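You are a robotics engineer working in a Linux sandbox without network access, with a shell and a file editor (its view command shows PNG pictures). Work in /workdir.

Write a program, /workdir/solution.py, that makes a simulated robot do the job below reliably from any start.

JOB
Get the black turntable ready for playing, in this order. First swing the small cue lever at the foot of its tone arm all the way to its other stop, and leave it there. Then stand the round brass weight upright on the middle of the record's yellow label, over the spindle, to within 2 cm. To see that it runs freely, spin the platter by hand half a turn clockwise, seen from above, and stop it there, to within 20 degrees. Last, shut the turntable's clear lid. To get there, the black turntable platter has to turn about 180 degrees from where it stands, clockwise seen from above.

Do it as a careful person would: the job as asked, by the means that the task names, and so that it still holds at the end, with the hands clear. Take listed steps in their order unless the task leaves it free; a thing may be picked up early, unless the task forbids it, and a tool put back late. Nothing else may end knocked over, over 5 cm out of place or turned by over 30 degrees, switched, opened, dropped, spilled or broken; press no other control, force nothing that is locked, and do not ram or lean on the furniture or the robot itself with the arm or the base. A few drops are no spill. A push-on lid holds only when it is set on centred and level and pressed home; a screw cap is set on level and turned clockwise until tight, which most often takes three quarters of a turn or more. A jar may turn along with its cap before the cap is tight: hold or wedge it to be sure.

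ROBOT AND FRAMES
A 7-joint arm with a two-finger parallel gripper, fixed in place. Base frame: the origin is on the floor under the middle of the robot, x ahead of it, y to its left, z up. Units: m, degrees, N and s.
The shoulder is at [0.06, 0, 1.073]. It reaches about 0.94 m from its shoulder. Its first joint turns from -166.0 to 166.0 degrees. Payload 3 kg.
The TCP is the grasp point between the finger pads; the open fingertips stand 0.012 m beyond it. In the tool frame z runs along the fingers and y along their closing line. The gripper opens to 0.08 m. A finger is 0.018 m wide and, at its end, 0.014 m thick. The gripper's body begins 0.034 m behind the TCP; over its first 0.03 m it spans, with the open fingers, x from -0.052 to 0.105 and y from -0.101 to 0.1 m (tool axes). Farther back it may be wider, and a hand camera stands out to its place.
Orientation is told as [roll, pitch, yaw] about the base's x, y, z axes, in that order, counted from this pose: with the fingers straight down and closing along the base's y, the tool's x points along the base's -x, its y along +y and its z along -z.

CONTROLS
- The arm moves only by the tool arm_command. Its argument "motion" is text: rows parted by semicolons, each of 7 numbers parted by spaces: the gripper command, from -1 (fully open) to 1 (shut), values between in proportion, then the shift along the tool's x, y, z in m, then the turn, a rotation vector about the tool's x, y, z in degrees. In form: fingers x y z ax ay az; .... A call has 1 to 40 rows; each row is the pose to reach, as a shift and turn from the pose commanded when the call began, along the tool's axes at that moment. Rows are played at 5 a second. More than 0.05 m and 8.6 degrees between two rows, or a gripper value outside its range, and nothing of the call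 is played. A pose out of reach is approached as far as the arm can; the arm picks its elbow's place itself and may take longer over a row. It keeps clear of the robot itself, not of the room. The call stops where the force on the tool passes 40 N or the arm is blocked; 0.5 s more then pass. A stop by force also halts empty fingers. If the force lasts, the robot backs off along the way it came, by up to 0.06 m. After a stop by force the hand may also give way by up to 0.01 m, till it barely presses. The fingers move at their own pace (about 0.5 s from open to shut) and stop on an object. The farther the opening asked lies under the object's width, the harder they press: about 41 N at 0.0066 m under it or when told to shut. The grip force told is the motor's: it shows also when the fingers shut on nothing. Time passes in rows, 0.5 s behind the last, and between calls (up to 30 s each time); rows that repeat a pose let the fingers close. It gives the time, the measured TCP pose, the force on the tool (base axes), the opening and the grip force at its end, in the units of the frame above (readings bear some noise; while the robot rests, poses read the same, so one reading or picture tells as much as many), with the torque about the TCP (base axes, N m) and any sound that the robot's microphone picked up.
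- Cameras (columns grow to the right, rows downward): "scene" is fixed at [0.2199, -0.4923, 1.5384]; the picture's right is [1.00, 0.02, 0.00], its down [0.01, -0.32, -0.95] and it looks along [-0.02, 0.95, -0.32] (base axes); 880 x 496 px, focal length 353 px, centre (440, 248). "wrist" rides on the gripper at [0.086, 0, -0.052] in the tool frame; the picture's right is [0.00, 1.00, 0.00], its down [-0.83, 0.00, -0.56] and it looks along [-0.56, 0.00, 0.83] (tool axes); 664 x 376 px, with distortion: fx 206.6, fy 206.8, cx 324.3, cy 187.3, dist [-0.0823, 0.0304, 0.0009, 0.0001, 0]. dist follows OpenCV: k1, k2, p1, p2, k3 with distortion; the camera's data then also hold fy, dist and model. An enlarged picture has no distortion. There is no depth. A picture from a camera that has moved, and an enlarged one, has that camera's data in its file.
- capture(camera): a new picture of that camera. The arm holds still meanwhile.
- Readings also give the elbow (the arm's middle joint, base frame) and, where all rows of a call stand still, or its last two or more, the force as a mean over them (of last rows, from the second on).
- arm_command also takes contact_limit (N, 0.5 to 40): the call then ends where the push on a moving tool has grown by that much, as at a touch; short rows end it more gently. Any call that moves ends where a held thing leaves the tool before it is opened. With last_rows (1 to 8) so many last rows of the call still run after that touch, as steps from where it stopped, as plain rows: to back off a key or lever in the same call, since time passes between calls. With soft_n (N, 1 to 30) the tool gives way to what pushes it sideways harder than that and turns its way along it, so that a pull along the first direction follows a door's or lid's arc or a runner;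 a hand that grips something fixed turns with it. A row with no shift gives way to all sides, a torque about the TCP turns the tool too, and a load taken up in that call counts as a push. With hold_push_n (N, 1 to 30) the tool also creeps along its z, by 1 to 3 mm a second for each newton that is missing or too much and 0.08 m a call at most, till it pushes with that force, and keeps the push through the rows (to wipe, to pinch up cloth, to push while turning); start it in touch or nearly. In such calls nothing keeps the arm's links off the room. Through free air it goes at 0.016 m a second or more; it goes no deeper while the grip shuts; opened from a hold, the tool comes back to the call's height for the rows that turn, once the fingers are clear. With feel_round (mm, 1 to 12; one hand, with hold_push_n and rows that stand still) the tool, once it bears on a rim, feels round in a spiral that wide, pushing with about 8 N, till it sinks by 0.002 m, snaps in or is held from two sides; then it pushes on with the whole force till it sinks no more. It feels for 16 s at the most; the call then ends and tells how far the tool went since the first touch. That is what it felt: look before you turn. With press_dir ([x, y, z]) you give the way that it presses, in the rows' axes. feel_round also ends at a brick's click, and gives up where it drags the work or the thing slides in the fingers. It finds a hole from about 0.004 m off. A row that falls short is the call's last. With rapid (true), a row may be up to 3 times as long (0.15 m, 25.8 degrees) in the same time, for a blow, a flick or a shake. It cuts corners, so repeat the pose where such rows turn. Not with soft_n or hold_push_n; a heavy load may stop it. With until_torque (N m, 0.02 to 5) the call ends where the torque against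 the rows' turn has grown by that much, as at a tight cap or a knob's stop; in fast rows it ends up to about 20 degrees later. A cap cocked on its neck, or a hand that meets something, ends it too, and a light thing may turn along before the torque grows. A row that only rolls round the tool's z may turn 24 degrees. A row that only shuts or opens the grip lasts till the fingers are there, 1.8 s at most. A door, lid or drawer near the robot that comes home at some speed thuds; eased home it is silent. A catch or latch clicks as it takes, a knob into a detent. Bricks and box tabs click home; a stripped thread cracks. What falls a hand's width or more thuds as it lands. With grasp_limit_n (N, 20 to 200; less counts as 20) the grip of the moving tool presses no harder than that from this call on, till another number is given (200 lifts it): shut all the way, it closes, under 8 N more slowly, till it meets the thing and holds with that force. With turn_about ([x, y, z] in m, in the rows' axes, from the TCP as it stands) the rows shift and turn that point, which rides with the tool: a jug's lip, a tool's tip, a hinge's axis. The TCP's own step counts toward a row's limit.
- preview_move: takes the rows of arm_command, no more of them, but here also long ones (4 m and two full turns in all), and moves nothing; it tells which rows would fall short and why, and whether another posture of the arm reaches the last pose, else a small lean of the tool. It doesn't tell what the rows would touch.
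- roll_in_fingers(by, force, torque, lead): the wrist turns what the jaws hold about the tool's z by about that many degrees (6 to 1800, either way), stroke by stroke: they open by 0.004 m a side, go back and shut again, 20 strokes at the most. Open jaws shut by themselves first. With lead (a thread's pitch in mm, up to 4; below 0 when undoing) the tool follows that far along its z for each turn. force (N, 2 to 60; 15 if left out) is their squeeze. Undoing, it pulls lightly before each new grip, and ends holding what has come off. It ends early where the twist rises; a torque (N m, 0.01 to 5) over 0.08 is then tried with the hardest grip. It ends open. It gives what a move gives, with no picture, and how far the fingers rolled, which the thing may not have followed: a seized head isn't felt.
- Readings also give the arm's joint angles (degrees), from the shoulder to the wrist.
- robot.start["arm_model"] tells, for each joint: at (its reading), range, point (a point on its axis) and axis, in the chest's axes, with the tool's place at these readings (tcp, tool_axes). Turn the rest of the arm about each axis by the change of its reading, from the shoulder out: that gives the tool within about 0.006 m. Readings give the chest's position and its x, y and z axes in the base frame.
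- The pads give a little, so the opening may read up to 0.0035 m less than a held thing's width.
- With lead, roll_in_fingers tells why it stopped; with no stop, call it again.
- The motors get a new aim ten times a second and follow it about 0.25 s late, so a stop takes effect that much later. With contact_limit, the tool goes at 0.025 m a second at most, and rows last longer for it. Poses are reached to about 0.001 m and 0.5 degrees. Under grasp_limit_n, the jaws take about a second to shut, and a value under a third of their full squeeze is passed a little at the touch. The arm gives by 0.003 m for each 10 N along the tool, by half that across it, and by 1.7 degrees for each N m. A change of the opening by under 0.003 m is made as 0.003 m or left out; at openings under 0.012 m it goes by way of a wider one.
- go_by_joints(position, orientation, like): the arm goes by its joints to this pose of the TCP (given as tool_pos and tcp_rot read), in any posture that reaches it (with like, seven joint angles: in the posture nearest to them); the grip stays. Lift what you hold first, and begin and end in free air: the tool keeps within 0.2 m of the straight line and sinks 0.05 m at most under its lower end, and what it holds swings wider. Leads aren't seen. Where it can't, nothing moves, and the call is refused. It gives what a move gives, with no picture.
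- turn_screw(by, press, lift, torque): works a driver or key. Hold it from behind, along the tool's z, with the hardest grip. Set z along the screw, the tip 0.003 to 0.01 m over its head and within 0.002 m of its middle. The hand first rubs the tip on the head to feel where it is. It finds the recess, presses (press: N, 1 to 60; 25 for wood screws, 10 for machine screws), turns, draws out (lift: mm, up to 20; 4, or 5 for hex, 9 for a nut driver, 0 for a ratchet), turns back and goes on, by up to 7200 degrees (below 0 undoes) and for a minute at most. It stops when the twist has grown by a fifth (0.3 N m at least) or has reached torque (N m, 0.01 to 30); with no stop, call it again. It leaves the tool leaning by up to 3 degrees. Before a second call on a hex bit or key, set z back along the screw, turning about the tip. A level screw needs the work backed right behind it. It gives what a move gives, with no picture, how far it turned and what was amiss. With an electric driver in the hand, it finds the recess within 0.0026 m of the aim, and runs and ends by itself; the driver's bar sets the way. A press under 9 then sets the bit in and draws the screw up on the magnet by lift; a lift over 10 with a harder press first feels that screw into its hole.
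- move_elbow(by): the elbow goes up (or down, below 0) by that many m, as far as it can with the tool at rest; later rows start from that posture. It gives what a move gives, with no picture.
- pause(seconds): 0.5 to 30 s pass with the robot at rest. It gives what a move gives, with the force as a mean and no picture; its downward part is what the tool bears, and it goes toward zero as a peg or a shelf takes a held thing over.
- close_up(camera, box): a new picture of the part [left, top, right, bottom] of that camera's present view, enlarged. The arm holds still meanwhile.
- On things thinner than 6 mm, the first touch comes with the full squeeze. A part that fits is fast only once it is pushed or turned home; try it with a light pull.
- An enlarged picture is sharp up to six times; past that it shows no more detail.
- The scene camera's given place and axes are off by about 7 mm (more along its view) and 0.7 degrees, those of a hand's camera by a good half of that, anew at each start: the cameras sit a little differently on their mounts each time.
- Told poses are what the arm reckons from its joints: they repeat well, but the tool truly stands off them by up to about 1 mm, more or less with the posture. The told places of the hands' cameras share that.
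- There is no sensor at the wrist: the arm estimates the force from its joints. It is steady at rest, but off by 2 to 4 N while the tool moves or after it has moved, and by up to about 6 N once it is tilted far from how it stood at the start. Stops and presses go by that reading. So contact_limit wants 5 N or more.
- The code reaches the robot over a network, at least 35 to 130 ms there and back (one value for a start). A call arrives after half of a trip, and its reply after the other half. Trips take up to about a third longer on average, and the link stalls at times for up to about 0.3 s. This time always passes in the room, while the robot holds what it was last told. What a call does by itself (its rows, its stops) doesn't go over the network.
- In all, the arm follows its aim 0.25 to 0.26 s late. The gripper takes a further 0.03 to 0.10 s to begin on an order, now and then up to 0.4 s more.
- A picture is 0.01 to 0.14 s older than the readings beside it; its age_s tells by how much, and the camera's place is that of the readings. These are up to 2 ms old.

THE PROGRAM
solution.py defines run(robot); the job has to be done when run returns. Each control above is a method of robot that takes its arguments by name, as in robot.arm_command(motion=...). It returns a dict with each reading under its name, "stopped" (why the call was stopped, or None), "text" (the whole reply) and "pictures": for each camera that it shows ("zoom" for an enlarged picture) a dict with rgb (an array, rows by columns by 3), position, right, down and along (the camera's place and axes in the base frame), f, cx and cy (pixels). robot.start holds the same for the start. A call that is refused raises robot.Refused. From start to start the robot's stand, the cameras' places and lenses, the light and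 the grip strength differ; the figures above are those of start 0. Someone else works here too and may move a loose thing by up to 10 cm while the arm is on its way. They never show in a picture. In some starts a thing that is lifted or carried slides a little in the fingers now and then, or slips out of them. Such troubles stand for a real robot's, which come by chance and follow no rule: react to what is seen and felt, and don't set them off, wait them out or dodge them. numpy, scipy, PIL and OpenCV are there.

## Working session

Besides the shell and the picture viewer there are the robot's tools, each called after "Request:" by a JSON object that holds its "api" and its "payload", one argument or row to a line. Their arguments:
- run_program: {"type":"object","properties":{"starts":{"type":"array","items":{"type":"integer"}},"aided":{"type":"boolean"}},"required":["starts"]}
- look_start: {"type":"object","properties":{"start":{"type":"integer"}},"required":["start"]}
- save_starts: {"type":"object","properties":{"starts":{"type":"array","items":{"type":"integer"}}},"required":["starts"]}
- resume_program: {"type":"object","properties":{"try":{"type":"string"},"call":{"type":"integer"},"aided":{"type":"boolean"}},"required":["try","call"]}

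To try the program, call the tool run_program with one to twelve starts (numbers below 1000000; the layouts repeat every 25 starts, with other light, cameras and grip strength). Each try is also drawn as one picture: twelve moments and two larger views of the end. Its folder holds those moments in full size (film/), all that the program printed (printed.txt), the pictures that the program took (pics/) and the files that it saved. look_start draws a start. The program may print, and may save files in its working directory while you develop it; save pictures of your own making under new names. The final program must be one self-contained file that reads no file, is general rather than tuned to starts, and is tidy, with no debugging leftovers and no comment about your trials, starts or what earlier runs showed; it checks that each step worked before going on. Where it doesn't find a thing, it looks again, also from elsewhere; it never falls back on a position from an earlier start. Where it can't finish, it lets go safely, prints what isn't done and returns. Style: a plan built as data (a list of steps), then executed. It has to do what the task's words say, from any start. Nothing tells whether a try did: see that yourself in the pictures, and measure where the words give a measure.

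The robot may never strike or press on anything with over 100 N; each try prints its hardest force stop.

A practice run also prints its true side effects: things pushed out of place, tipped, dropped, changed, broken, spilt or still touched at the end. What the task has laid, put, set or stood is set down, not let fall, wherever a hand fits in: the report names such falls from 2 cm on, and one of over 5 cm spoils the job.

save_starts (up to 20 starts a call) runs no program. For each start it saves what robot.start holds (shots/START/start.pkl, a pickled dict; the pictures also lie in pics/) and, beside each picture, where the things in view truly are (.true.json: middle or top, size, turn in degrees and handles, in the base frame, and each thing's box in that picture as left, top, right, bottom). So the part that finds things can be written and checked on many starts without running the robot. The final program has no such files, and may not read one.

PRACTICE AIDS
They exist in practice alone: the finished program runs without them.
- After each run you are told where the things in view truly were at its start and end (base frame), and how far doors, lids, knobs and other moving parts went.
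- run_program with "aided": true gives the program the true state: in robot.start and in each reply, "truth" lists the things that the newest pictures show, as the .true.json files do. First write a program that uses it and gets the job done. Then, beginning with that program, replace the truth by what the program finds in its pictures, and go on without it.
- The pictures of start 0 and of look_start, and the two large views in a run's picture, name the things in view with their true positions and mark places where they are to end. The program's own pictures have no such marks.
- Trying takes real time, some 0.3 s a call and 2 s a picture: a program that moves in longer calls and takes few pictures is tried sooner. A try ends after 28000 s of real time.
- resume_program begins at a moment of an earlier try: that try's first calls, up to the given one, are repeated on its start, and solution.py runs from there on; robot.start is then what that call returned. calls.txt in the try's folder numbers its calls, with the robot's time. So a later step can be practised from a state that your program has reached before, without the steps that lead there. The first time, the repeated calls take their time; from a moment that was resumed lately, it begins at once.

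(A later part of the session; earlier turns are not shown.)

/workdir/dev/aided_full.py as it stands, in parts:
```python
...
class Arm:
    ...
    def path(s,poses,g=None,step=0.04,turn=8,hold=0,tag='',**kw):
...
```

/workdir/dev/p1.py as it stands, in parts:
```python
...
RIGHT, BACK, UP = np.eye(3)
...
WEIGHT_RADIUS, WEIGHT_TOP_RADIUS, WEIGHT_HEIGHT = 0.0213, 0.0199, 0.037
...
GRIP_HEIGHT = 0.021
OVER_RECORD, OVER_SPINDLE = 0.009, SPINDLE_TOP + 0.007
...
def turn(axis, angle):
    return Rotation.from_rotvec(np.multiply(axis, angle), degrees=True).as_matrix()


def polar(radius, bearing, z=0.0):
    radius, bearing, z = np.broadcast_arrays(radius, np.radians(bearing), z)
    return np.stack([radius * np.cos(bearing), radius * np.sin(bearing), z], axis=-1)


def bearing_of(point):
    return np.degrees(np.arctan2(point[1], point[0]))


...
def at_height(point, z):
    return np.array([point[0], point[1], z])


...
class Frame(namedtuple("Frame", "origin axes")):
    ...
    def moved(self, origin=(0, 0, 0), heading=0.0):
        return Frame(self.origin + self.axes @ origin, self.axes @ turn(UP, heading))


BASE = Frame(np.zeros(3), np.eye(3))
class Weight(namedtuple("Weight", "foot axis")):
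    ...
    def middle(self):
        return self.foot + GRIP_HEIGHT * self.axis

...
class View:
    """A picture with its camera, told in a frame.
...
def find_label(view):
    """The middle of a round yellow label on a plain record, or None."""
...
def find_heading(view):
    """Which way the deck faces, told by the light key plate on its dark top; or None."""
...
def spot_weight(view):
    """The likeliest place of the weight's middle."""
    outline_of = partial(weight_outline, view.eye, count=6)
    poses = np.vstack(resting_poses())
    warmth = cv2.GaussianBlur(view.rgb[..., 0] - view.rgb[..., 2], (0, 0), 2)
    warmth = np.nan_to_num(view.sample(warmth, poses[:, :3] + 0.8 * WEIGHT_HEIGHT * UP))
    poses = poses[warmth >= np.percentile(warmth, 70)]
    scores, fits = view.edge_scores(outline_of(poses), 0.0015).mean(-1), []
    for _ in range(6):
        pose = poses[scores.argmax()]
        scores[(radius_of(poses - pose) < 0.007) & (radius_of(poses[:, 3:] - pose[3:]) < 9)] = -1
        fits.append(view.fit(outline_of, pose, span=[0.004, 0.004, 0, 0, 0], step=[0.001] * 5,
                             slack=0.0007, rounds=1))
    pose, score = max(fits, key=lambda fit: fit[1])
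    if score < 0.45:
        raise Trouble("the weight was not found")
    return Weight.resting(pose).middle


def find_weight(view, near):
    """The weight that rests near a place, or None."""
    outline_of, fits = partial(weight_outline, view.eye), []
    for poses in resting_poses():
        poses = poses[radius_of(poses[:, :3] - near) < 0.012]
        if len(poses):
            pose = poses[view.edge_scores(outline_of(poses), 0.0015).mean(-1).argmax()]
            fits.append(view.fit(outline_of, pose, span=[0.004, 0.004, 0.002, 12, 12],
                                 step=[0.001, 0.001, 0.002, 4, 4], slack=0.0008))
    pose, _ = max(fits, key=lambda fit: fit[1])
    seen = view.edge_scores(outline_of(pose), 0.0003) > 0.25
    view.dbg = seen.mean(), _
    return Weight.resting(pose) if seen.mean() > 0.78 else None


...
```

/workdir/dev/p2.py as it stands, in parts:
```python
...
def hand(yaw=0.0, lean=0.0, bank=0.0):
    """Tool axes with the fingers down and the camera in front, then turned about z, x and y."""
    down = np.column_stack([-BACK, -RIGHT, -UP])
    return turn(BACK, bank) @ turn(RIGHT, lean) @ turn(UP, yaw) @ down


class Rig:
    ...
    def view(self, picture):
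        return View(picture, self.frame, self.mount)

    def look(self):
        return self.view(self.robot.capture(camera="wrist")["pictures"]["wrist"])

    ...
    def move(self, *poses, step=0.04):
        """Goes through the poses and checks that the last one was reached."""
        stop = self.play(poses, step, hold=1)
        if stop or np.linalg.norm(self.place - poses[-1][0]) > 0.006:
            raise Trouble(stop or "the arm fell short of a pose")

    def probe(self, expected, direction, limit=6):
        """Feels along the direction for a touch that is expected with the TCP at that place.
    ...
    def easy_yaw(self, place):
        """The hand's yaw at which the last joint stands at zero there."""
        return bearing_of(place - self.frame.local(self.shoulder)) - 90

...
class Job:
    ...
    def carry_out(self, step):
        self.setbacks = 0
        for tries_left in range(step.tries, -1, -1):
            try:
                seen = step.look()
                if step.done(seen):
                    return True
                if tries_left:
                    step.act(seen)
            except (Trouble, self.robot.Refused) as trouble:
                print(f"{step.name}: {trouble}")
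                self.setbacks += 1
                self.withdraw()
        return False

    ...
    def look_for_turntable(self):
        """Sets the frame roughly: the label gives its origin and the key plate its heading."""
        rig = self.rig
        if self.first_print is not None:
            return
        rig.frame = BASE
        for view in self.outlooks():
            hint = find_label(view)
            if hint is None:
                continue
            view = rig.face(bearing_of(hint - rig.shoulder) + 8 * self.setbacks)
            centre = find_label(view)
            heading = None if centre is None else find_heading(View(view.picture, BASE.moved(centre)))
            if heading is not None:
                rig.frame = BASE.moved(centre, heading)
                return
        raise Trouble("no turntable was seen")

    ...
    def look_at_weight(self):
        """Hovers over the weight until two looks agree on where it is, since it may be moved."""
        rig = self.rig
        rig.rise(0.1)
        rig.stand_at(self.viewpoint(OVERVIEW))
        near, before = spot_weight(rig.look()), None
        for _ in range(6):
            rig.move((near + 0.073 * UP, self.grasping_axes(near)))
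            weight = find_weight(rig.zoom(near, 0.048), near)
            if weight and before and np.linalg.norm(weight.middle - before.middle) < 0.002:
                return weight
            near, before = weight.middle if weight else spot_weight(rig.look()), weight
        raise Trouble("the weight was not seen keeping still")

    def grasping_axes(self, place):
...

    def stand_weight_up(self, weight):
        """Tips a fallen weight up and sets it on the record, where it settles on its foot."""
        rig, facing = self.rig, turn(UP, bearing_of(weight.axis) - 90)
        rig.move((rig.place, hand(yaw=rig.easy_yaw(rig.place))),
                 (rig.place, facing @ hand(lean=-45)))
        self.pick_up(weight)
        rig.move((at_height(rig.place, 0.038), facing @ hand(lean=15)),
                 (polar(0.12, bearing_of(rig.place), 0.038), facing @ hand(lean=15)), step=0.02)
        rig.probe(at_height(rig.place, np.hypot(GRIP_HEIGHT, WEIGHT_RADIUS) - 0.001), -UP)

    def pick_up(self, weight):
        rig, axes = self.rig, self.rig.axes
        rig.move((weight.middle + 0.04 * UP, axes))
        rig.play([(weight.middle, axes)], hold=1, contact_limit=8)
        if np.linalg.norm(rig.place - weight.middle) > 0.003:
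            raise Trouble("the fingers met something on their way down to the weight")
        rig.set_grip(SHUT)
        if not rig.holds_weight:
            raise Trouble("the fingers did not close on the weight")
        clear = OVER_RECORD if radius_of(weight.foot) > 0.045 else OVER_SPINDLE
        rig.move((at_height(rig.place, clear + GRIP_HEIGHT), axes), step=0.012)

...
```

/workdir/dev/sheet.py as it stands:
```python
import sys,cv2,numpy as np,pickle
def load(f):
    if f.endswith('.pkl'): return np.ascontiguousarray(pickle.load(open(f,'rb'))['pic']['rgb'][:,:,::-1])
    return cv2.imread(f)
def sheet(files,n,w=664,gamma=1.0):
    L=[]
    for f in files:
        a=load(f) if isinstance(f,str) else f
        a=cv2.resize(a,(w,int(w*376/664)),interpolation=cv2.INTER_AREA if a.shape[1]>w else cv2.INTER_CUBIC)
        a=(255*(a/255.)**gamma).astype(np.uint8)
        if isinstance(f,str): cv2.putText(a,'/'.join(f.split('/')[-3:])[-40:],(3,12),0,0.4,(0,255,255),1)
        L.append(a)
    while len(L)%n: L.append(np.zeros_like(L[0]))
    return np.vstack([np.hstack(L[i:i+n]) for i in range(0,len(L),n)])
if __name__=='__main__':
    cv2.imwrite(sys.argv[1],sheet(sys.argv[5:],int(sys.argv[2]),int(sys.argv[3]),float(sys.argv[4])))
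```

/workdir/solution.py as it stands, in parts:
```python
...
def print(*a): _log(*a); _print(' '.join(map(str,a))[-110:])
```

```bash
cd /workdir && python - <<'EOF'
s=open('dev/p1.py').read()
s=s.replace("    view.dbg = seen.mean(), _\n","")
s=s.replace('''    """The likeliest place of the weight's middle."""''','''    """The likeliest place of the weight's middle, sought where the picture is warm like brass."""''')
open('dev/p1.py','w').write(s)
s=open('dev/p2.py').read()
s=s.replace("            except (Trouble, self.robot.Refused) as trouble:\n                print(f\"{step.name}: {trouble}\")","            except (Trouble, ValueError, self.robot.Refused) as trouble:\n                print(f\"{step.name}: {trouble}\")")
old='''            centre = find_label(view)
            heading = None if centre is None else find_heading(View(view.picture, BASE.moved(centre)))
            if heading is not None:
'''
new='''            centre = find_label(view)
            if centre is None:
                continue
            heading = find_heading(View(view.picture, BASE.moved(centre)))
            if heading is not None:
'''
assert old in s; s=s.replace(old,new)
old='''            near, before = weight.middle if weight else spot_weight(rig.look()), weight
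'''
new='''            before = weight
            near = weight.middle if weight else spot_weight(rig.look())
'''
assert old in s; s=s.replace(old,new)
old=s[s.index("    def stand_weight_up(self, weight):"):s.index("    def pick_up(")]
new='''    def stand_weight_up(self, weight):
        """Tips a fallen weight up and sets it on the record, where it settles on its foot."""
        rig, facing = self.rig, turn(UP, bearing_of(weight.axis) - 90)
        taking, tipped = facing @ hand(lean=-45), facing @ hand(lean=15)
        spot = polar(0.12, bearing_of(weight.middle), np.hypot(GRIP_HEIGHT, WEIGHT_RADIUS) - 0.001)
        above = spot + OVER_RECORD * UP
        rig.move((rig.place, hand(yaw=rig.easy_yaw(rig.place))), (rig.place, taking))
        self.pick_up(weight)
        rig.move((at_height(rig.place, above[2]), tipped), (above, tipped), step=0.02)
        rig.probe(spot, -UP)

'''
s=s.replace(old,new)
open('dev/p2.py','w').write(s)
EOF
cat dev/p1.py dev/p2.py > solution.py && awk 'length>100{print FILENAME": "FNR": "length}' solution.py; python -m pyflakes solution.py 2>&1 | head; python - <<'EOF'
import ast,re
src=open('/workdir/solution.py').read(); t=ast.parse(src)
names=set()
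for n in ast.walk(t):
    if isinstance(n,(ast.FunctionDef,ast.ClassDef)): names.add(n.name)
for n in t.body:
    if isinstance(n,ast.Assign):
        for x in ast.walk(n.targets[0]):
            if isinstance(x,ast.Name): names.add(x.id)
    if isinstance(n,(ast.Import,ast.ImportFrom)):
        for a in n.names: names.add(a.asname or a.name)
print('used once only:',[k for k in names if len(re.findall(r'\b'+k+r'\b',src))<2])
print(len(src.splitlines()),'lines'); print([l for l in src.splitlines() if re.search(r'dbg|truth|open\(|pickle|start \d|trial',l)])
EOF
sed -n '/# The weight\./,/def hang_of_weight/p' solution.py; md5sum solution.py
```

```text
python3.13: No module named pyflakes
used once only: []
937 lines
[]
    # The weight.

    def look_at_weight(self):
        """Hovers over the weight until two looks agree on where it is, since it may be moved."""
        rig = self.rig
        rig.rise(0.1)
        rig.stand_at(self.viewpoint(OVERVIEW))
        near, before = spot_weight(rig.look()), None
        for _ in range(6):
            rig.move((near + 0.073 * UP, self.grasping_axes(near)))
            weight = find_weight(rig.zoom(near, 0.048), near)
            if weight and before and np.linalg.norm(weight.middle - before.middle) < 0.002:
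                return weight
            before = weight
            near = weight.middle if weight else spot_weight(rig.look())
        raise Trouble("the weight was not seen keeping still")

    def grasping_axes(self, place):
        """The fingers close along the platter's rim, which keeps them off it and the spindle."""
        yaw = bearing_of(place) + 90 if radius_of(place) > 0.006 else 0.0
        least = self.rig.easy_yaw(place) - 100
        return hand(yaw=least + (yaw - least) % 180)

    def place_weight(self, weight):
        if weight.lying:
            self.stand_weight_up(weight)
        else:
            self.pick_up(weight)
            self.carry_to_spindle()
            self.seat_weight()
        self.rig.set_grip(OPEN)

    def stand_weight_up(self, weight):
        """Tips a fallen weight up and sets it on the record, where it settles on its foot."""
        rig, facing = self.rig, turn(UP, bearing_of(weight.axis) - 90)
        taking, tipped = facing @ hand(lean=-45), facing @ hand(lean=15)
        spot = polar(0.12, bearing_of(weight.middle), np.hypot(GRIP_HEIGHT, WEIGHT_RADIUS) - 0.001)
        above = spot + OVER_RECORD * UP
        rig.move((rig.place, hand(yaw=rig.easy_yaw(rig.place))), (rig.place, taking))
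        self.pick_up(weight)
        rig.move((at_height(rig.place, above[2]), tipped), (above, tipped), step=0.02)
        rig.probe(spot, -UP)

    def pick_up(self, weight):
        rig, axes = self.rig, self.rig.axes
        rig.move((weight.middle + 0.04 * UP, axes))
        rig.play([(weight.middle, axes)], hold=1, contact_limit=8)
        if np.linalg.norm(rig.place - weight.middle) > 0.003:
            raise Trouble("the fingers met something on their way down to the weight")
        rig.set_grip(SHUT)
        if not rig.holds_weight:
            raise Trouble("the fingers did not close on the weight")
        clear = OVER_RECORD if radius_of(weight.foot) > 0.045 else OVER_SPINDLE
        rig.move((at_height(rig.place, clear + GRIP_HEIGHT), axes), step=0.012)

    def hang_of_weight(self):
713b85318e9bbe7d804acfe71e43853f  solution.py
```

```bash
cd /workdir && cp solution.py dev/final_a.py
```

```text
(no output)
```

Request:
{"api": "run_program", "payload": {
  "starts": [129,130,131,132,133,134,135,136,137,138,139,140]
}}

```text
start 129: the program ran to its end; ended at 155 s after 94 calls; force stops 0; side effects: none; picture: runs/029_start129/film.png
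truly, at the start (base frame, m): black turntable cue lever middle [0.43, 0.393, 0.985], turned to -0.0 degrees (shut 0.0, open 50.0); brass weight middle [0.021, 0.496, 0.986], turned -45.0 degrees; middle of the black turntable's record top [0.238, 0.526, 0.996], turned -45.0 degrees; black turntable platter middle [0.238, 0.526, 0.981], turned to -0.0 degrees (shut 0.0, open 360.0); turntable lid middle [0.396, 0.614, 1.188], turned to 75.0 degrees (shut 0.0, open 75.0); fir cone middle [0.693, -0.125, 0.967], turned -51.0 degrees
truly, at the end (base frame, m): brass weight middle [0.237, 0.526, 1.016], turned 134.0 degrees; middle of the black turntable's record top [0.238, 0.526, 0.996], turned 135.0 degrees; black turntable platter middle [0.238, 0.526, 0.981], turned to 180.2 degrees (shut 0.0, open 360.0); turntable lid middle [0.26, 0.477, 1.028], turned to -0.0 degrees (shut 0.0, open 75.0)
truly, parts that move: black turntable cue lever turns from 0 (shut) to 50 (open) degrees: -0 at the start, -0 to 50 on the way, 49.9 at the end; black turntable platter turns from 0 (shut) to 360 (open) degrees: -0 at the start, -0.3 to 180.3 on the way, 180.2 at the end; turntable lid turns from 0 (shut) to 75 (open) degrees: 75 at the start, -0 to 75 on the way, -0 at the end; black turntable speed key slides from 0 (shut) to 2 (open) mm: -0 at the start, -0 to -0 on the way, -0 at the end; black turntable start key slides from 0 (shut) to 2 (open) mm: -0 at the start, -0 to -0 on the way, -0 at the end; black turntable arm tube turns from 0 (shut) to 14 (open) degrees: -0.1 at the start, -0.1 to 0.2 on the way, 0.2 at the end; black turntable tonearm turns from 0 (shut) to 51 (open) degrees: -0 at the start, -0 to -0 on the way, 0 at the end; stylus box lid turns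 from 0 (shut) to 105 (open) degrees: -0 at the start, -0 to -0 on the way, -0 at the end
The turntable is ready for playing.

start 130: the program ran to its end; ended at 155 s after 94 calls; force stops 0; side effects: none; picture: runs/029_start130/film.png
truly, at the start (base frame, m): brass weight middle [-0.015, 0.531, 0.986], turned -45.0 degrees; middle of the black turntable's record top [0.202, 0.561, 0.996], turned -45.0 degrees; black turntable platter middle [0.202, 0.561, 0.981], turned to -0.0 degrees (shut 0.0, open 360.0); turntable lid middle [0.361, 0.649, 1.188], turned to 75.0 degrees (shut 0.0, open 75.0)
truly, at the end (base frame, m): brass weight middle [0.203, 0.561, 1.016], turned 135.0 degrees; middle of the black turntable's record top [0.202, 0.561, 0.996], turned 135.0 degrees; black turntable platter middle [0.202, 0.561, 0.981], turned to 180.3 degrees (shut 0.0, open 360.0); turntable lid middle [0.224, 0.513, 1.028], turned to -0.0 degrees (shut 0.0, open 75.0)
truly, parts that move: black turntable platter turns from 0 (shut) to 360 (open) degrees: -0 at the start, -0.1 to 180.3 on the way, 180.3 at the end; turntable lid turns from 0 (shut) to 75 (open) degrees: 75 at the start, -0 to 75 on the way, -0 at the end; black turntable cue lever turns from 0 (shut) to 50 (open) degrees: -0 at the start, -0 to 50 on the way, 49.9 at the end; black turntable speed key slides from 0 (shut) to 2 (open) mm: -0 at the start, -0 to -0 on the way, -0 at the end; black turntable start key slides from 0 (shut) to 2 (open) mm: -0 at the start, -0 to -0 on the way, -0 at the end; black turntable arm tube turns from 0 (shut) to 14 (open) degrees: -0.1 at the start, -0.1 to 0.2 on the way, 0.2 at the end; black turntable tonearm turns from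 0 (shut) to 51 (open) degrees: -0 at the start, -0 to -0 on the way, 0 at the end; stylus box lid turns from 0 (shut) to 105 (open) degrees: -0 at the start, -0 to -0 on the way, -0 at the end
The turntable is ready for playing.

start 131: the program ran to its end; ended at 154 s after 97 calls; force stops 0; side effects: none; picture: runs/029_start131/film.png
truly, at the start (base frame, m): brass weight middle [-0.015, 0.602, 0.986], turned -45.0 degrees; middle of the black turntable's record top [0.202, 0.632, 0.996], turned -45.0 degrees; black turntable platter middle [0.202, 0.632, 0.981], turned to -0.0 degrees (shut 0.0, open 360.0); turntable lid middle [0.361, 0.72, 1.188], turned to 75.0 degrees (shut 0.0, open 75.0)
truly, at the end (base frame, m): brass weight middle [0.203, 0.632, 1.016], turned 134.0 degrees; middle of the black turntable's record top [0.202, 0.632, 0.996], turned 134.0 degrees; black turntable platter middle [0.202, 0.632, 0.981], turned to 181.3 degrees (shut 0.0, open 360.0); turntable lid middle [0.224, 0.583, 1.028], turned to -0.0 degrees (shut 0.0, open 75.0)
truly, parts that move: black turntable platter turns from 0 (shut) to 360 (open) degrees: -0 at the start, -0 to 181.5 on the way, 181.3 at the end; turntable lid turns from 0 (shut) to 75 (open) degrees: 75 at the start, -0 to 75 on the way, -0 at the end; black turntable speed key slides from 0 (shut) to 2 (open) mm: -0 at the start, -0 to -0 on the way, -0 at the end; black turntable start key slides from 0 (shut) to 2 (open) mm: -0 at the start, -0 to -0 on the way, -0 at the end; black turntable arm tube turns from 0 (shut) to 14 (open) degrees: -0.1 at the start, -0.1 to 0.2 on the way, 0.2 at the end; black turntable tonearm turns from 0 (shut) to 51 (open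) degrees: -0 at the start, -0 to -0 on the way, 0 at the end; stylus box lid turns from 0 (shut) to 105 (open) degrees: -0 at the start, -0 to -0 on the way, -0 at the end; disc tray slides from 0 (shut) to 150 (open) mm: 0 at the start, 0 to 0 on the way, 0 at the end
The turntable is ready for playing.

start 132: the program ran to its end; ended at 157 s after 94 calls; force stops 0; side effects: none; picture: runs/029_start132/film.png
truly, at the start (base frame, m): black turntable cue lever middle [0.43, 0.393, 0.985], turned to -0.0 degrees (shut 0.0, open 50.0); brass weight middle [0.021, 0.496, 0.986], turned -45.0 degrees; middle of the black turntable's record top [0.238, 0.526, 0.996], turned -45.0 degrees; black turntable platter middle [0.238, 0.526, 0.981], turned to -0.0 degrees (shut 0.0, open 360.0); turntable lid middle [0.396, 0.614, 1.188], turned to 75.0 degrees (shut 0.0, open 75.0); fir cone middle [0.693, -0.125, 0.967], turned -51.0 degrees
truly, at the end (base frame, m): brass weight middle [0.238, 0.525, 1.016], turned 135.0 degrees; middle of the black turntable's record top [0.238, 0.526, 0.996], turned 135.0 degrees; black turntable platter middle [0.238, 0.526, 0.981], turned to 179.8 degrees (shut 0.0, open 360.0); turntable lid middle [0.26, 0.477, 1.028], turned to -0.0 degrees (shut 0.0, open 75.0)
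truly, parts that move: black turntable cue lever turns from 0 (shut) to 50 (open) degrees: -0 at the start, -0 to 50 on the way, 49.9 at the end; black turntable platter turns from 0 (shut) to 360 (open) degrees: -0 at the start, -0 to 180.5 on the way, 179.8 at the end; turntable lid turns from 0 (shut) to 75 (open) degrees: 75 at the start, -0 to 75 on the way, -0 at the end; black turntable speed key slides from 0 (shut) to 2 (open) mm: -0 at the start, -0 to -0 on the way, -0 at the end; black turntable start key slides from 0 (shut) to 2 (open) mm: -0 at the start, -0 to -0 on the way, -0 at the end; black turntable arm tube turns from 0 (shut) to 14 (open) degrees: -0.1 at the start, -0.1 to 0.2 on the way, 0.2 at the end; black turntable tonearm turns from 0 (shut) to 51 (open) degrees: -0 at the start, -0 to -0 on the way, 0 at the end; stylus box lid turns from 0 (shut) to 105 (open) degrees: -0 at the start, -0 to -0 on the way, -0 at the end
The turntable is ready for playing.

start 133: the program ran to its end; ended at 156 s after 94 calls; force stops 0; side effects: none; picture: runs/029_start133/film.png
truly, at the start (base frame, m): brass weight middle [-0.015, 0.531, 0.986], turned -45.0 degrees; middle of the black turntable's record top [0.202, 0.561, 0.996], turned -45.0 degrees; black turntable platter middle [0.202, 0.561, 0.981], turned to -0.0 degrees (shut 0.0, open 360.0); turntable lid middle [0.361, 0.649, 1.188], turned to 75.0 degrees (shut 0.0, open 75.0)
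truly, at the end (base frame, m): brass weight middle [0.202, 0.561, 1.016], turned 135.0 degrees; middle of the black turntable's record top [0.202, 0.561, 0.996], turned 135.0 degrees; black turntable platter middle [0.202, 0.561, 0.981], turned to 180.1 degrees (shut 0.0, open 360.0); turntable lid middle [0.224, 0.513, 1.028], turned to -0.0 degrees (shut 0.0, open 75.0)
truly, parts that move: black turntable platter turns from 0 (shut) to 360 (open) degrees: -0 at the start, -0.2 to 180.1 on the way, 180.1 at the end; turntable lid turns from 0 (shut) to 75 (open) degrees: 75 at the start, -0 to 75 on the way, -0 at the end; black turntable speed key slides from 0 (shut) to 2 (open) mm: -0 at the start, -0 to -0 on the way, -0 at the end; black turntable start key slides from 0 (shut) to 2 (open) mm: -0 at the start, -0 to -0 on the way, -0 at the end; black turntable arm tube turns from 0 (shut) to 14 (open) degrees: -0.1 at the start, -0.1 to 0.2 on the way, 0.2 at the end; black turntable tonearm turns from 0 (shut) to 51 (open) degrees: -0 at the start, -0 to -0 on the way, 0 at the end; stylus box lid turns from 0 (shut) to 105 (open) degrees: -0 at the start, -0 to -0 on the way, -0 at the end; disc tray slides from 0 (shut) to 150 (open) mm: 0 at the start, 0 to 0 on the way, 0 at the end
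The turntable is ready for playing.

start 134: the program ran to its end; ended at 156 s after 99 calls; force stops 0; side effects: none; picture: runs/029_start134/film.png
truly, at the start (base frame, m): brass weight middle [-0.015, 0.602, 0.986], turned -45.0 degrees; middle of the black turntable's record top [0.202, 0.632, 0.996], turned -45.0 degrees; black turntable platter middle [0.202, 0.632, 0.981], turned to -0.0 degrees (shut 0.0, open 360.0); turntable lid middle [0.361, 0.72, 1.188], turned to 75.0 degrees (shut 0.0, open 75.0)
truly, at the end (base frame, m): brass weight middle [0.202, 0.632, 1.016], turned 133.0 degrees; middle of the black turntable's record top [0.202, 0.632, 0.996], turned 133.0 degrees; black turntable platter middle [0.202, 0.632, 0.981], turned to 181.9 degrees (shut 0.0, open 360.0); turntable lid middle [0.224, 0.584, 1.028], turned to -0.0 degrees (shut 0.0, open 75.0)
truly, parts that move: black turntable platter turns from 0 (shut) to 360 (open) degrees: -0 at the start, -0 to 181.9 on the way, 181.9 at the end; turntable lid turns from 0 (shut) to 75 (open) degrees: 75 at the start, -0 to 75 on the way, -0 at the end; black turntable speed key slides from 0 (shut) to 2 (open) mm: -0 at the start, -0 to -0 on the way, -0 at the end; black turntable start key slides from 0 (shut) to 2 (open) mm: -0 at the start, -0 to -0 on the way, -0 at the end; black turntable arm tube turns from 0 (shut) to 14 (open) degrees: -0.1 at the start, -0.1 to 0.2 on the way, 0.2 at the end; black turntable tonearm turns from 0 (shut) to 51 (open) degrees: -0 at the start, -0 to -0 on the way, 0 at the end; stylus box lid turns from 0 (shut) to 105 (open) degrees: -0 at the start, -0 to -0 on the way, -0 at the end; disc tray slides from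 0 (shut) to 150 (open) mm: 0 at the start, 0 to 0 on the way, 0 at the end
The turntable is ready for playing.

start 135: the program ran to its end; ended at 160 s after 95 calls; force stops 0; side effects: none; picture: runs/029_start135/film.png
truly, at the start (base frame, m): black turntable cue lever middle [0.43, 0.393, 0.985], turned to -0.0 degrees (shut 0.0, open 50.0); brass weight middle [0.021, 0.496, 0.986], turned -45.0 degrees; middle of the black turntable's record top [0.238, 0.526, 0.996], turned -45.0 degrees; black turntable platter middle [0.238, 0.526, 0.981], turned to -0.0 degrees (shut 0.0, open 360.0); turntable lid middle [0.396, 0.614, 1.188], turned to 75.0 degrees (shut 0.0, open 75.0)
truly, at the end (base frame, m): brass weight middle [0.238, 0.525, 1.016], turned 134.0 degrees; middle of the black turntable's record top [0.238, 0.526, 0.996], turned 134.0 degrees; black turntable platter middle [0.238, 0.526, 0.981], turned to 180.9 degrees (shut 0.0, open 360.0); turntable lid middle [0.26, 0.477, 1.028], turned to -0.0 degrees (shut 0.0, open 75.0)
truly, parts that move: black turntable cue lever turns from 0 (shut) to 50 (open) degrees: -0 at the start, -0 to 50 on the way, 49.9 at the end; black turntable platter turns from 0 (shut) to 360 (open) degrees: -0 at the start, -0.1 to 181.1 on the way, 180.9 at the end; turntable lid turns from 0 (shut) to 75 (open) degrees: 75 at the start, -0 to 75 on the way, -0 at the end; black turntable speed key slides from 0 (shut) to 2 (open) mm: -0 at the start, -0 to -0 on the way, -0 at the end; black turntable start key slides from 0 (shut) to 2 (open) mm: -0 at the start, -0 to -0 on the way, -0 at the end; black turntable arm tube turns from 0 (shut) to 14 (open) degrees: -0.1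 at the start, -0.1 to 0.2 on the way, 0.2 at the end; black turntable tonearm turns from 0 (shut) to 51 (open) degrees: -0 at the start, -0 to -0 on the way, 0 at the end; stylus box lid turns from 0 (shut) to 105 (open) degrees: -0 at the start, -0 to -0 on the way, -0 at the end
The turntable is ready for playing.

start 136: the program ran to its end; ended at 154 s after 95 calls; force stops 0; side effects: none; picture: runs/029_start136/film.png
truly, at the start (base frame, m): brass weight middle [-0.015, 0.531, 0.986], turned -45.0 degrees; middle of the black turntable's record top [0.202, 0.561, 0.996], turned -45.0 degrees; black turntable platter middle [0.202, 0.561, 0.981], turned to -0.0 degrees (shut 0.0, open 360.0); turntable lid middle [0.361, 0.649, 1.188], turned to 75.0 degrees (shut 0.0, open 75.0)
truly, at the end (base frame, m): brass weight middle [0.202, 0.562, 1.016], turned 134.0 degrees; middle of the black turntable's record top [0.202, 0.561, 0.996], turned 134.0 degrees; black turntable platter middle [0.202, 0.561, 0.981], turned to 180.9 degrees (shut 0.0, open 360.0); turntable lid middle [0.224, 0.513, 1.028], turned to -0.0 degrees (shut 0.0, open 75.0)
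truly, parts that move: black turntable platter turns from 0 (shut) to 360 (open) degrees: -0 at the start, -0.3 to 180.9 on the way, 180.9 at the end; turntable lid turns from 0 (shut) to 75 (open) degrees: 75 at the start, -0 to 75 on the way, -0 at the end; black turntable speed key slides from 0 (shut) to 2 (open) mm: -0 at the start, -0 to -0 on the way, -0 at the end; black turntable start key slides from 0 (shut) to 2 (open) mm: -0 at the start, -0 to -0 on the way, -0 at the end; black turntable arm tube turns from 0 (shut) to 14 (open) degrees: -0.1 at the start, -0.1 to 0.2 on the way, 0.2 at the end; black turntable tonearm turns from 0 (shut) to 51 (open) degrees: -0 at the start, -0 to -0 on the way, 0 at the end; stylus box lid turns from 0 (shut) to 105 (open) degrees: -0 at the start, -0 to -0 on the way, -0 at the end; disc tray slides from 0 (shut) to 150 (open) mm: 0 at the start, 0 to 0 on the way, 0 at the end
The turntable is ready for playing.

start 137: the program ran to its end; ended at 153 s after 97 calls; force stops 0; side effects: none; picture: runs/029_start137/film.png
truly, at the start (base frame, m): brass weight middle [-0.015, 0.602, 0.986], turned -45.0 degrees; middle of the black turntable's record top [0.202, 0.632, 0.996], turned -45.0 degrees; black turntable platter middle [0.202, 0.632, 0.981], turned to -0.0 degrees (shut 0.0, open 360.0); turntable lid middle [0.361, 0.72, 1.188], turned to 75.0 degrees (shut 0.0, open 75.0)
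truly, at the end (base frame, m): brass weight middle [0.202, 0.632, 1.016], turned 135.0 degrees; middle of the black turntable's record top [0.202, 0.632, 0.996], turned 135.0 degrees; black turntable platter middle [0.202, 0.632, 0.981], turned to 180.3 degrees (shut 0.0, open 360.0); turntable lid middle [0.224, 0.584, 1.028], turned to -0.0 degrees (shut 0.0, open 75.0)
truly, parts that move: black turntable platter turns from 0 (shut) to 360 (open) degrees: -0 at the start, -0 to 180.5 on the way, 180.3 at the end; turntable lid turns from 0 (shut) to 75 (open) degrees: 75 at the start, -0 to 75 on the way, -0 at the end; black turntable speed key slides from 0 (shut) to 2 (open) mm: -0 at the start, -0 to -0 on the way, -0 at the end; black turntable start key slides from 0 (shut) to 2 (open) mm: -0 at the start, -0 to -0 on the way, -0 at the end; black turntable arm tube turns from 0 (shut) to 14 (open) degrees: -0.1 at the start, -0.1 to 0.2 on the way, 0.2 at the end; black turntable tonearm turns from 0 (shut) to 51 (open) degrees: -0 at the start, -0 to -0 on the way, 0 at the end; stylus box lid turns from 0 (shut) to 105 (open) degrees: -0 at the start, -0 to -0 on the way, -0 at the end; disc tray slides from 0 (shut) to 150 (open) mm: 0 at the start, 0 to 0 on the way, 0 at the end
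The turntable is ready for playing.

start 138: the program ran to its end; ended at 155 s after 94 calls; force stops 0; side effects: none; picture: runs/029_start138/film.png
truly, at the start (base frame, m): black turntable cue lever middle [0.43, 0.393, 0.985], turned to -0.0 degrees (shut 0.0, open 50.0); brass weight middle [0.021, 0.496, 0.986], turned -45.0 degrees; middle of the black turntable's record top [0.238, 0.526, 0.996], turned -45.0 degrees; black turntable platter middle [0.238, 0.526, 0.981], turned to -0.0 degrees (shut 0.0, open 360.0); turntable lid middle [0.396, 0.614, 1.188], turned to 75.0 degrees (shut 0.0, open 75.0)
truly, at the end (base frame, m): brass weight middle [0.238, 0.526, 1.016], turned 128.0 degrees; middle of the black turntable's record top [0.238, 0.526, 0.996], turned 133.0 degrees; black turntable platter middle [0.238, 0.526, 0.981], turned to 181.8 degrees (shut 0.0, open 360.0); turntable lid middle [0.26, 0.477, 1.028], turned to -0.0 degrees (shut 0.0, open 75.0)
truly, parts that move: black turntable cue lever turns from 0 (shut) to 50 (open) degrees: -0 at the start, -0 to 50 on the way, 49.9 at the end; black turntable platter turns from 0 (shut) to 360 (open) degrees: -0 at the start, -0.3 to 181.8 on the way, 181.8 at the end; turntable lid turns from 0 (shut) to 75 (open) degrees: 75 at the start, -0 to 75 on the way, -0 at the end; black turntable speed key slides from 0 (shut) to 2 (open) mm: -0 at the start, -0 to -0 on the way, -0 at the end; black turntable start key slides from 0 (shut) to 2 (open) mm: -0 at the start, -0 to -0 on the way, -0 at the end; black turntable arm tube turns from 0 (shut) to 14 (open) degrees: -0.1 at the start, -0.1 to 0.2 on the way, 0.2 at the end; black turntable tonearm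 turns from 0 (shut) to 51 (open) degrees: -0 at the start, -0 to -0 on the way, 0 at the end; stylus box lid turns from 0 (shut) to 105 (open) degrees: -0 at the start, -0 to -0 on the way, -0 at the end
The turntable is ready for playing.

start 139: the program ran to its end; ended at 153 s after 94 calls; force stops 0; side effects: none; picture: runs/029_start139/film.png
truly, at the start (base frame, m): brass weight middle [-0.015, 0.531, 0.986], turned -45.0 degrees; middle of the black turntable's record top [0.202, 0.561, 0.996], turned -45.0 degrees; black turntable platter middle [0.202, 0.561, 0.981], turned to -0.0 degrees (shut 0.0, open 360.0); turntable lid middle [0.361, 0.649, 1.188], turned to 75.0 degrees (shut 0.0, open 75.0)
truly, at the end (base frame, m): brass weight middle [0.203, 0.561, 1.016], turned 134.0 degrees; middle of the black turntable's record top [0.202, 0.561, 0.996], turned 133.0 degrees; black turntable platter middle [0.202, 0.561, 0.981], turned to 182.2 degrees (shut 0.0, open 360.0); turntable lid middle [0.224, 0.513, 1.028], turned to -0.0 degrees (shut 0.0, open 75.0)
truly, parts that move: black turntable platter turns from 0 (shut) to 360 (open) degrees: -0 at the start, -0 to 182.2 on the way, 182.2 at the end; turntable lid turns from 0 (shut) to 75 (open) degrees: 75 at the start, -0 to 75 on the way, -0 at the end; black turntable speed key slides from 0 (shut) to 2 (open) mm: -0 at the start, -0 to -0 on the way, -0 at the end; black turntable start key slides from 0 (shut) to 2 (open) mm: -0 at the start, -0 to -0 on the way, -0 at the end; black turntable arm tube turns from 0 (shut) to 14 (open) degrees: -0.1 at the start, -0.1 to 0.2 on the way, 0.2 at the end; black turntable tonearm turns from 0 (shut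) to 51 (open) degrees: -0 at the start, -0 to -0 on the way, 0 at the end; stylus box lid turns from 0 (shut) to 105 (open) degrees: -0 at the start, -0 to -0 on the way, -0 at the end; disc tray slides from 0 (shut) to 150 (open) mm: 0 at the start, 0 to 0 on the way, 0 at the end
The turntable is ready for playing.

start 140: the program ran to its end; ended at 154 s after 94 calls; force stops 0; side effects: none; picture: runs/029_start140/film.png
truly, at the start (base frame, m): brass weight middle [0.021, 0.496, 0.986], turned -45.0 degrees; middle of the black turntable's record top [0.238, 0.526, 0.996], turned -45.0 degrees; black turntable platter middle [0.238, 0.526, 0.981], turned to -0.0 degrees (shut 0.0, open 360.0); turntable lid middle [0.396, 0.614, 1.188], turned to 75.0 degrees (shut 0.0, open 75.0)
truly, at the end (base frame, m): brass weight middle [0.238, 0.526, 1.016], turned 134.0 degrees; middle of the black turntable's record top [0.238, 0.526, 0.996], turned 135.0 degrees; black turntable platter middle [0.238, 0.526, 0.981], turned to 179.9 degrees (shut 0.0, open 360.0); turntable lid middle [0.26, 0.477, 1.028], turned to -0.0 degrees (shut 0.0, open 75.0)
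truly, parts that move: black turntable platter turns from 0 (shut) to 360 (open) degrees: -0 at the start, -0.2 to 180.5 on the way, 179.9 at the end; turntable lid turns from 0 (shut) to 75 (open) degrees: 75 at the start, -0 to 75 on the way, -0 at the end; black turntable cue lever turns from 0 (shut) to 50 (open) degrees: -0 at the start, -0 to 50 on the way, 49.9 at the end; black turntable speed key slides from 0 (shut) to 2 (open) mm: -0 at the start, -0 to -0 on the way, -0 at the end; black turntable start key slides from 0 (shut) to 2 (open) mm: -0 at the start, -0 to -0 on the way, -0 at the end; black turntable arm tube turns from 0 (shut) to 14 (open) degrees: -0.1 at the start, -0.1 to 0.2 on the way, 0.2 at the end; black turntable tonearm turns from 0 (shut) to 51 (open) degrees: -0 at the start, -0 to -0 on the way, 0 at the end; stylus box lid turns from 0 (shut) to 105 (open) degrees: -0 at the start, -0 to -0 on the way, -0 at the end
The turntable is ready for playing.
```

```bash
cd /workdir && ls runs/029_start131/pics | grep png | tr '\n' ' '; python - <<'EOF'
import glob,sys,cv2
sys.path.insert(0,'dev')
from sheet import sheet
F=[]
for s in (129,131,133,134,136,137):
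    z=sorted(glob.glob(f'runs/029_start{s}/pics/*zoom*.png'))
    F+=z[6:8]
cv2.imwrite('lever_check.png',sheet(F,4,330,0.6))
EOF
```

```text
000_scene.png 000_wrist.png 002_wrist.png 004_wrist.png 007_wrist.png 008_zoom.png 009_zoom.png 011_zoom.png 014_zoom.png 016_zoom.png 019_zoom.png 022_zoom.png 032_zoom.png 037_wrist.png 039_zoom.png 042_zoom.png 048_zoom.png 051_zoom.png 059_wrist.png 062_zoom.png 064_zoom.png 066_zoom.png 076_zoom.png 085_zoom.png 094_zoom.png 098_wrist.png 100_zoom.png 102_zoom.png 106_wrist.png 119_wrist.png 
```

View /workdir/lever_check.png

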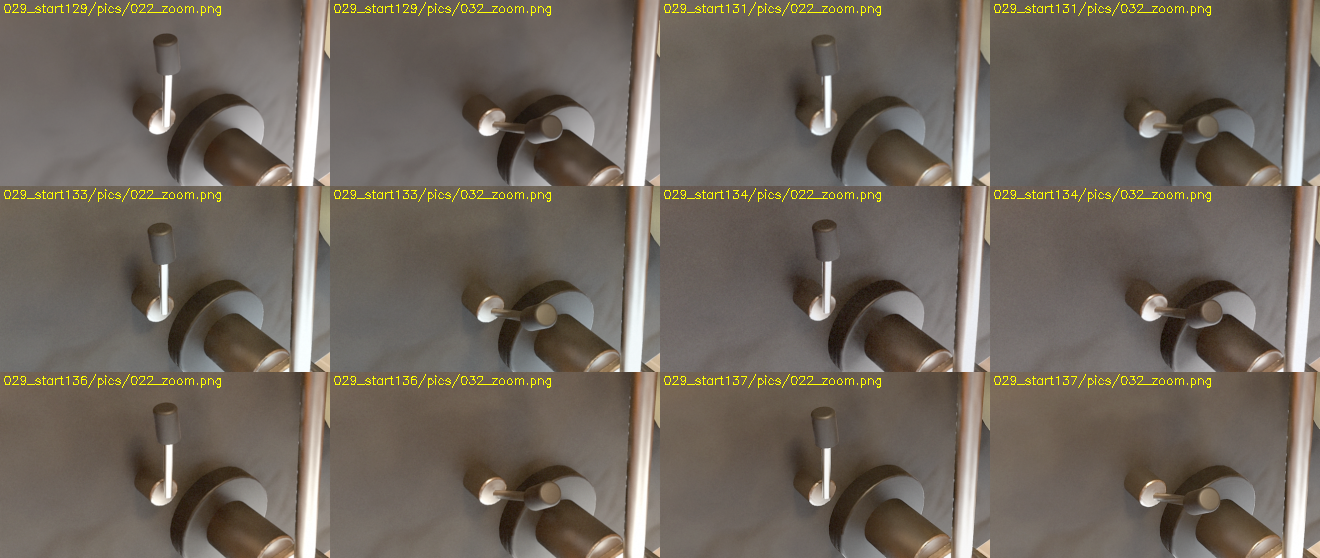

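View /workdir/runs/029_start134/film.png

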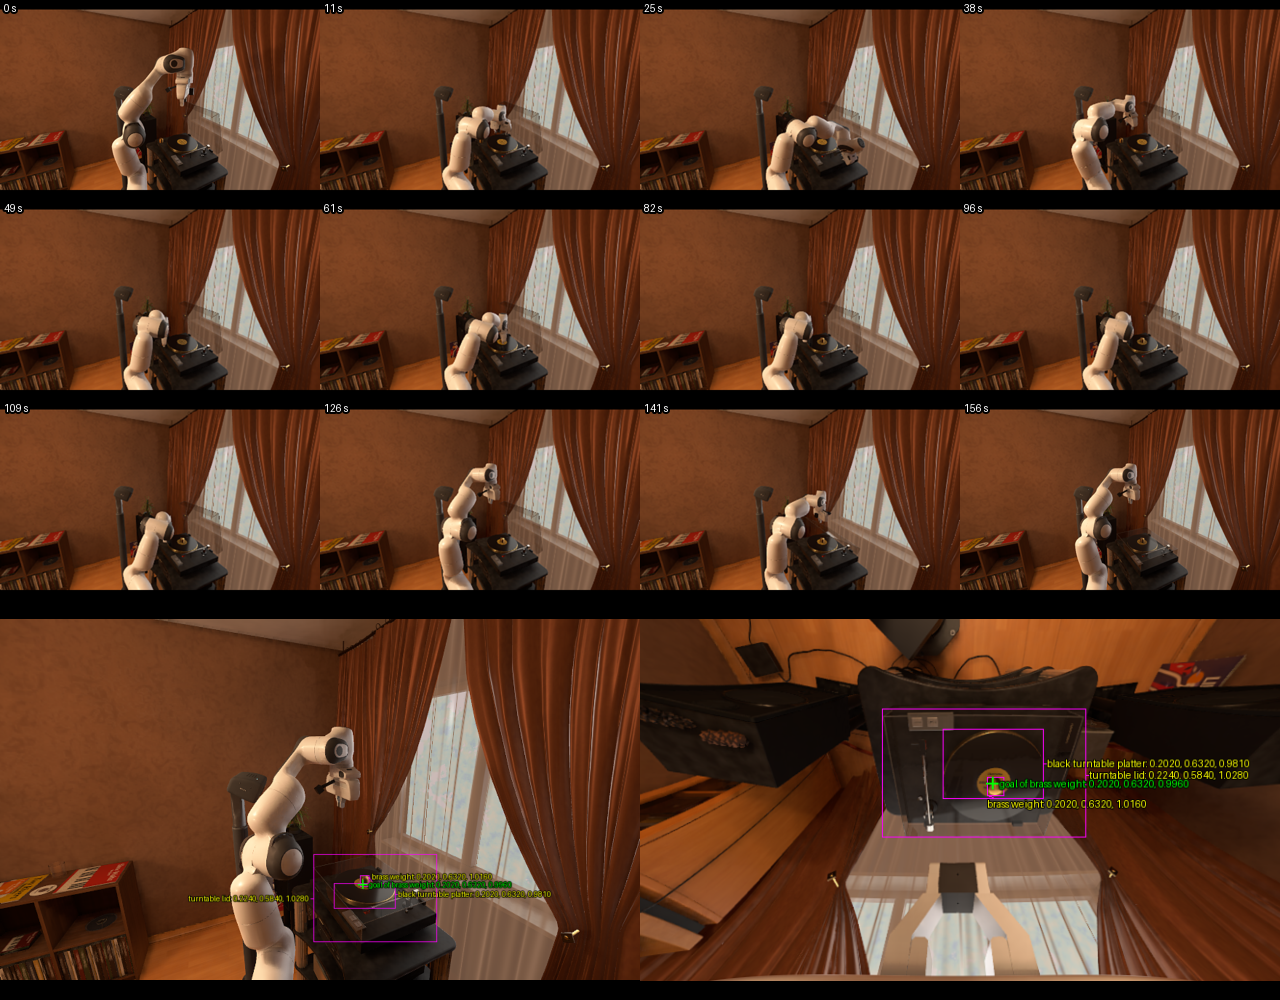

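```bash
cd /workdir && sed -i 's/^CASES=.*/CASES={563:[(0.153,233)]}/' dev/e13.py && cat dev/final_a.py dev/p3.py dev/e13.py > solution.py
```

```text
(no output)
```

Request:
{"api": "run_program", "payload": {
  "starts": [101],
  "aided": true
}}

```text
start 101: the program ran to its end; ended at 103 s after 77 calls; force stops 0; side effects: none; picture: runs/030_start101/film.png
truly, at the start (base frame, m): brass weight middle [0.02, 0.496, 0.986], turned -45.0 degrees; middle of the black turntable's record top [0.237, 0.526, 0.996], turned -45.0 degrees; black turntable platter middle [0.237, 0.526, 0.981], turned to -0.0 degrees (shut 0.0, open 360.0); turntable lid middle [0.396, 0.614, 1.188], turned to 75.0 degrees (shut 0.0, open 75.0)
truly, at the end (base frame, m): black turntable cue lever middle [0.43, 0.393, 0.985], turned to -0.0 degrees (shut 0.0, open 50.0); brass weight middle [0.238, 0.526, 1.016], turned -144.0 degrees; middle of the black turntable's record top [0.237, 0.526, 0.996], turned -47.0 degrees; black turntable platter middle [0.237, 0.526, 0.981], turned to 1.6 degrees (shut 0.0, open 360.0); turntable lid middle [0.396, 0.614, 1.188], turned to 75.0 degrees (shut 0.0, open 75.0); record middle [0.238, 0.526, 0.995], turned -47.0 degrees; black turntable middle [0.264, 0.482, 0.952], turned -45.0 degrees; black turntable arm tube middle [0.447, 0.452, 1.022], turned to -0.1 degrees (shut 0.0, open 14.0); black turntable tonearm middle [0.452, 0.458, 1.016], turned to 0.0 degrees (shut 0.0, open 51.0); black turntable speed key middle [0.237, 0.279, 0.98], slid to -0.0 (shut 0.0, open 0.002); black turntable start key middle [0.266, 0.25, 0.98], slid to -0.0 (shut 0.0, open 0.002); stylus box lid middle [-0.02,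 0.598, 0.916], turned to -0.0 degrees (shut 0.0, open 105.0); disc tray middle [0.117, 0.507, 0.726], slid to 0.0 (shut 0.0, open 0.15); disc player middle [0.265, 0.477, 0.698], turned -45.0 degrees
truly, parts that move: black turntable platter turns from 0 (shut) to 360 (open) degrees: -0 at the start, -0 to 1.6 on the way, 1.6 at the end; turntable lid turns from 0 (shut) to 75 (open) degrees: 75 at the start, 75 to 75 on the way, 75 at the end; black turntable cue lever turns from 0 (shut) to 50 (open) degrees: -0 at the start, -0 to -0 on the way, -0 at the end; black turntable speed key slides from 0 (shut) to 2 (open) mm: -0 at the start, -0 to -0 on the way, -0 at the end; black turntable start key slides from 0 (shut) to 2 (open) mm: -0 at the start, -0 to -0 on the way, -0 at the end; black turntable arm tube turns from 0 (shut) to 14 (open) degrees: -0.1 at the start, -0.1 to -0.1 on the way, -0.1 at the end; black turntable tonearm turns from 0 (shut) to 51 (open) degrees: -0 at the start, -0 to -0 on the way, 0 at the end; stylus box lid turns from 0 (shut) to 105 (open) degrees: -0 at the start, -0 to -0 on the way, -0 at the end
DROP 0.153 233 ([-87, -181, -9], 90)
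 -> True ([0, 0, 19], 0)
```

```bash
cd /workdir && cp dev/final_a.py solution.py && md5sum solution.py
```

```text
713b85318e9bbe7d804acfe71e43853f  solution.py
```

Request:
{"api": "run_program", "payload": {
  "starts": [109]
}}

```text
start 109: the program ran to its end; ended at 156 s after 97 calls; force stops 0; side effects: none; picture: runs/031_start109/film.png
truly, at the start (base frame, m): brass weight middle [-0.015, 0.602, 0.986], turned -45.0 degrees; middle of the black turntable's record top [0.202, 0.632, 0.996], turned -45.0 degrees; black turntable platter middle [0.202, 0.632, 0.981], turned to -0.0 degrees (shut 0.0, open 360.0); turntable lid middle [0.361, 0.72, 1.188], turned to 75.0 degrees (shut 0.0, open 75.0)
truly, at the end (base frame, m): brass weight middle [0.202, 0.633, 1.016], turned 129.0 degrees; middle of the black turntable's record top [0.202, 0.632, 0.996], turned 134.0 degrees; black turntable platter middle [0.202, 0.632, 0.981], turned to 181.0 degrees (shut 0.0, open 360.0); turntable lid middle [0.224, 0.583, 1.028], turned to -0.0 degrees (shut 0.0, open 75.0)
truly, parts that move: black turntable platter turns from 0 (shut) to 360 (open) degrees: -0 at the start, -0 to 181 on the way, 181 at the end; turntable lid turns from 0 (shut) to 75 (open) degrees: 75 at the start, -0 to 75 on the way, -0 at the end; black turntable speed key slides from 0 (shut) to 2 (open) mm: -0 at the start, -0 to -0 on the way, -0 at the end; black turntable start key slides from 0 (shut) to 2 (open) mm: -0 at the start, -0 to -0 on the way, -0 at the end; black turntable arm tube turns from 0 (shut) to 14 (open) degrees: -0.1 at the start, -0.1 to 0.2 on the way, 0.2 at the end; black turntable tonearm turns from 0 (shut)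 to 51 (open) degrees: -0 at the start, -0 to -0 on the way, 0 at the end; stylus box lid turns from 0 (shut) to 105 (open) degrees: -0 at the start, -0 to -0 on the way, -0 at the end; disc tray slides from 0 (shut) to 150 (open) mm: 0 at the start, 0 to 0 on the way, 0 at the end
The turntable is ready for playing.
```

```bash
cd /workdir && md5sum solution.py dev/final_a.py
```

```text
713b85318e9bbe7d804acfe71e43853f  solution.py
713b85318e9bbe7d804acfe71e43853f  dev/final_a.py
```

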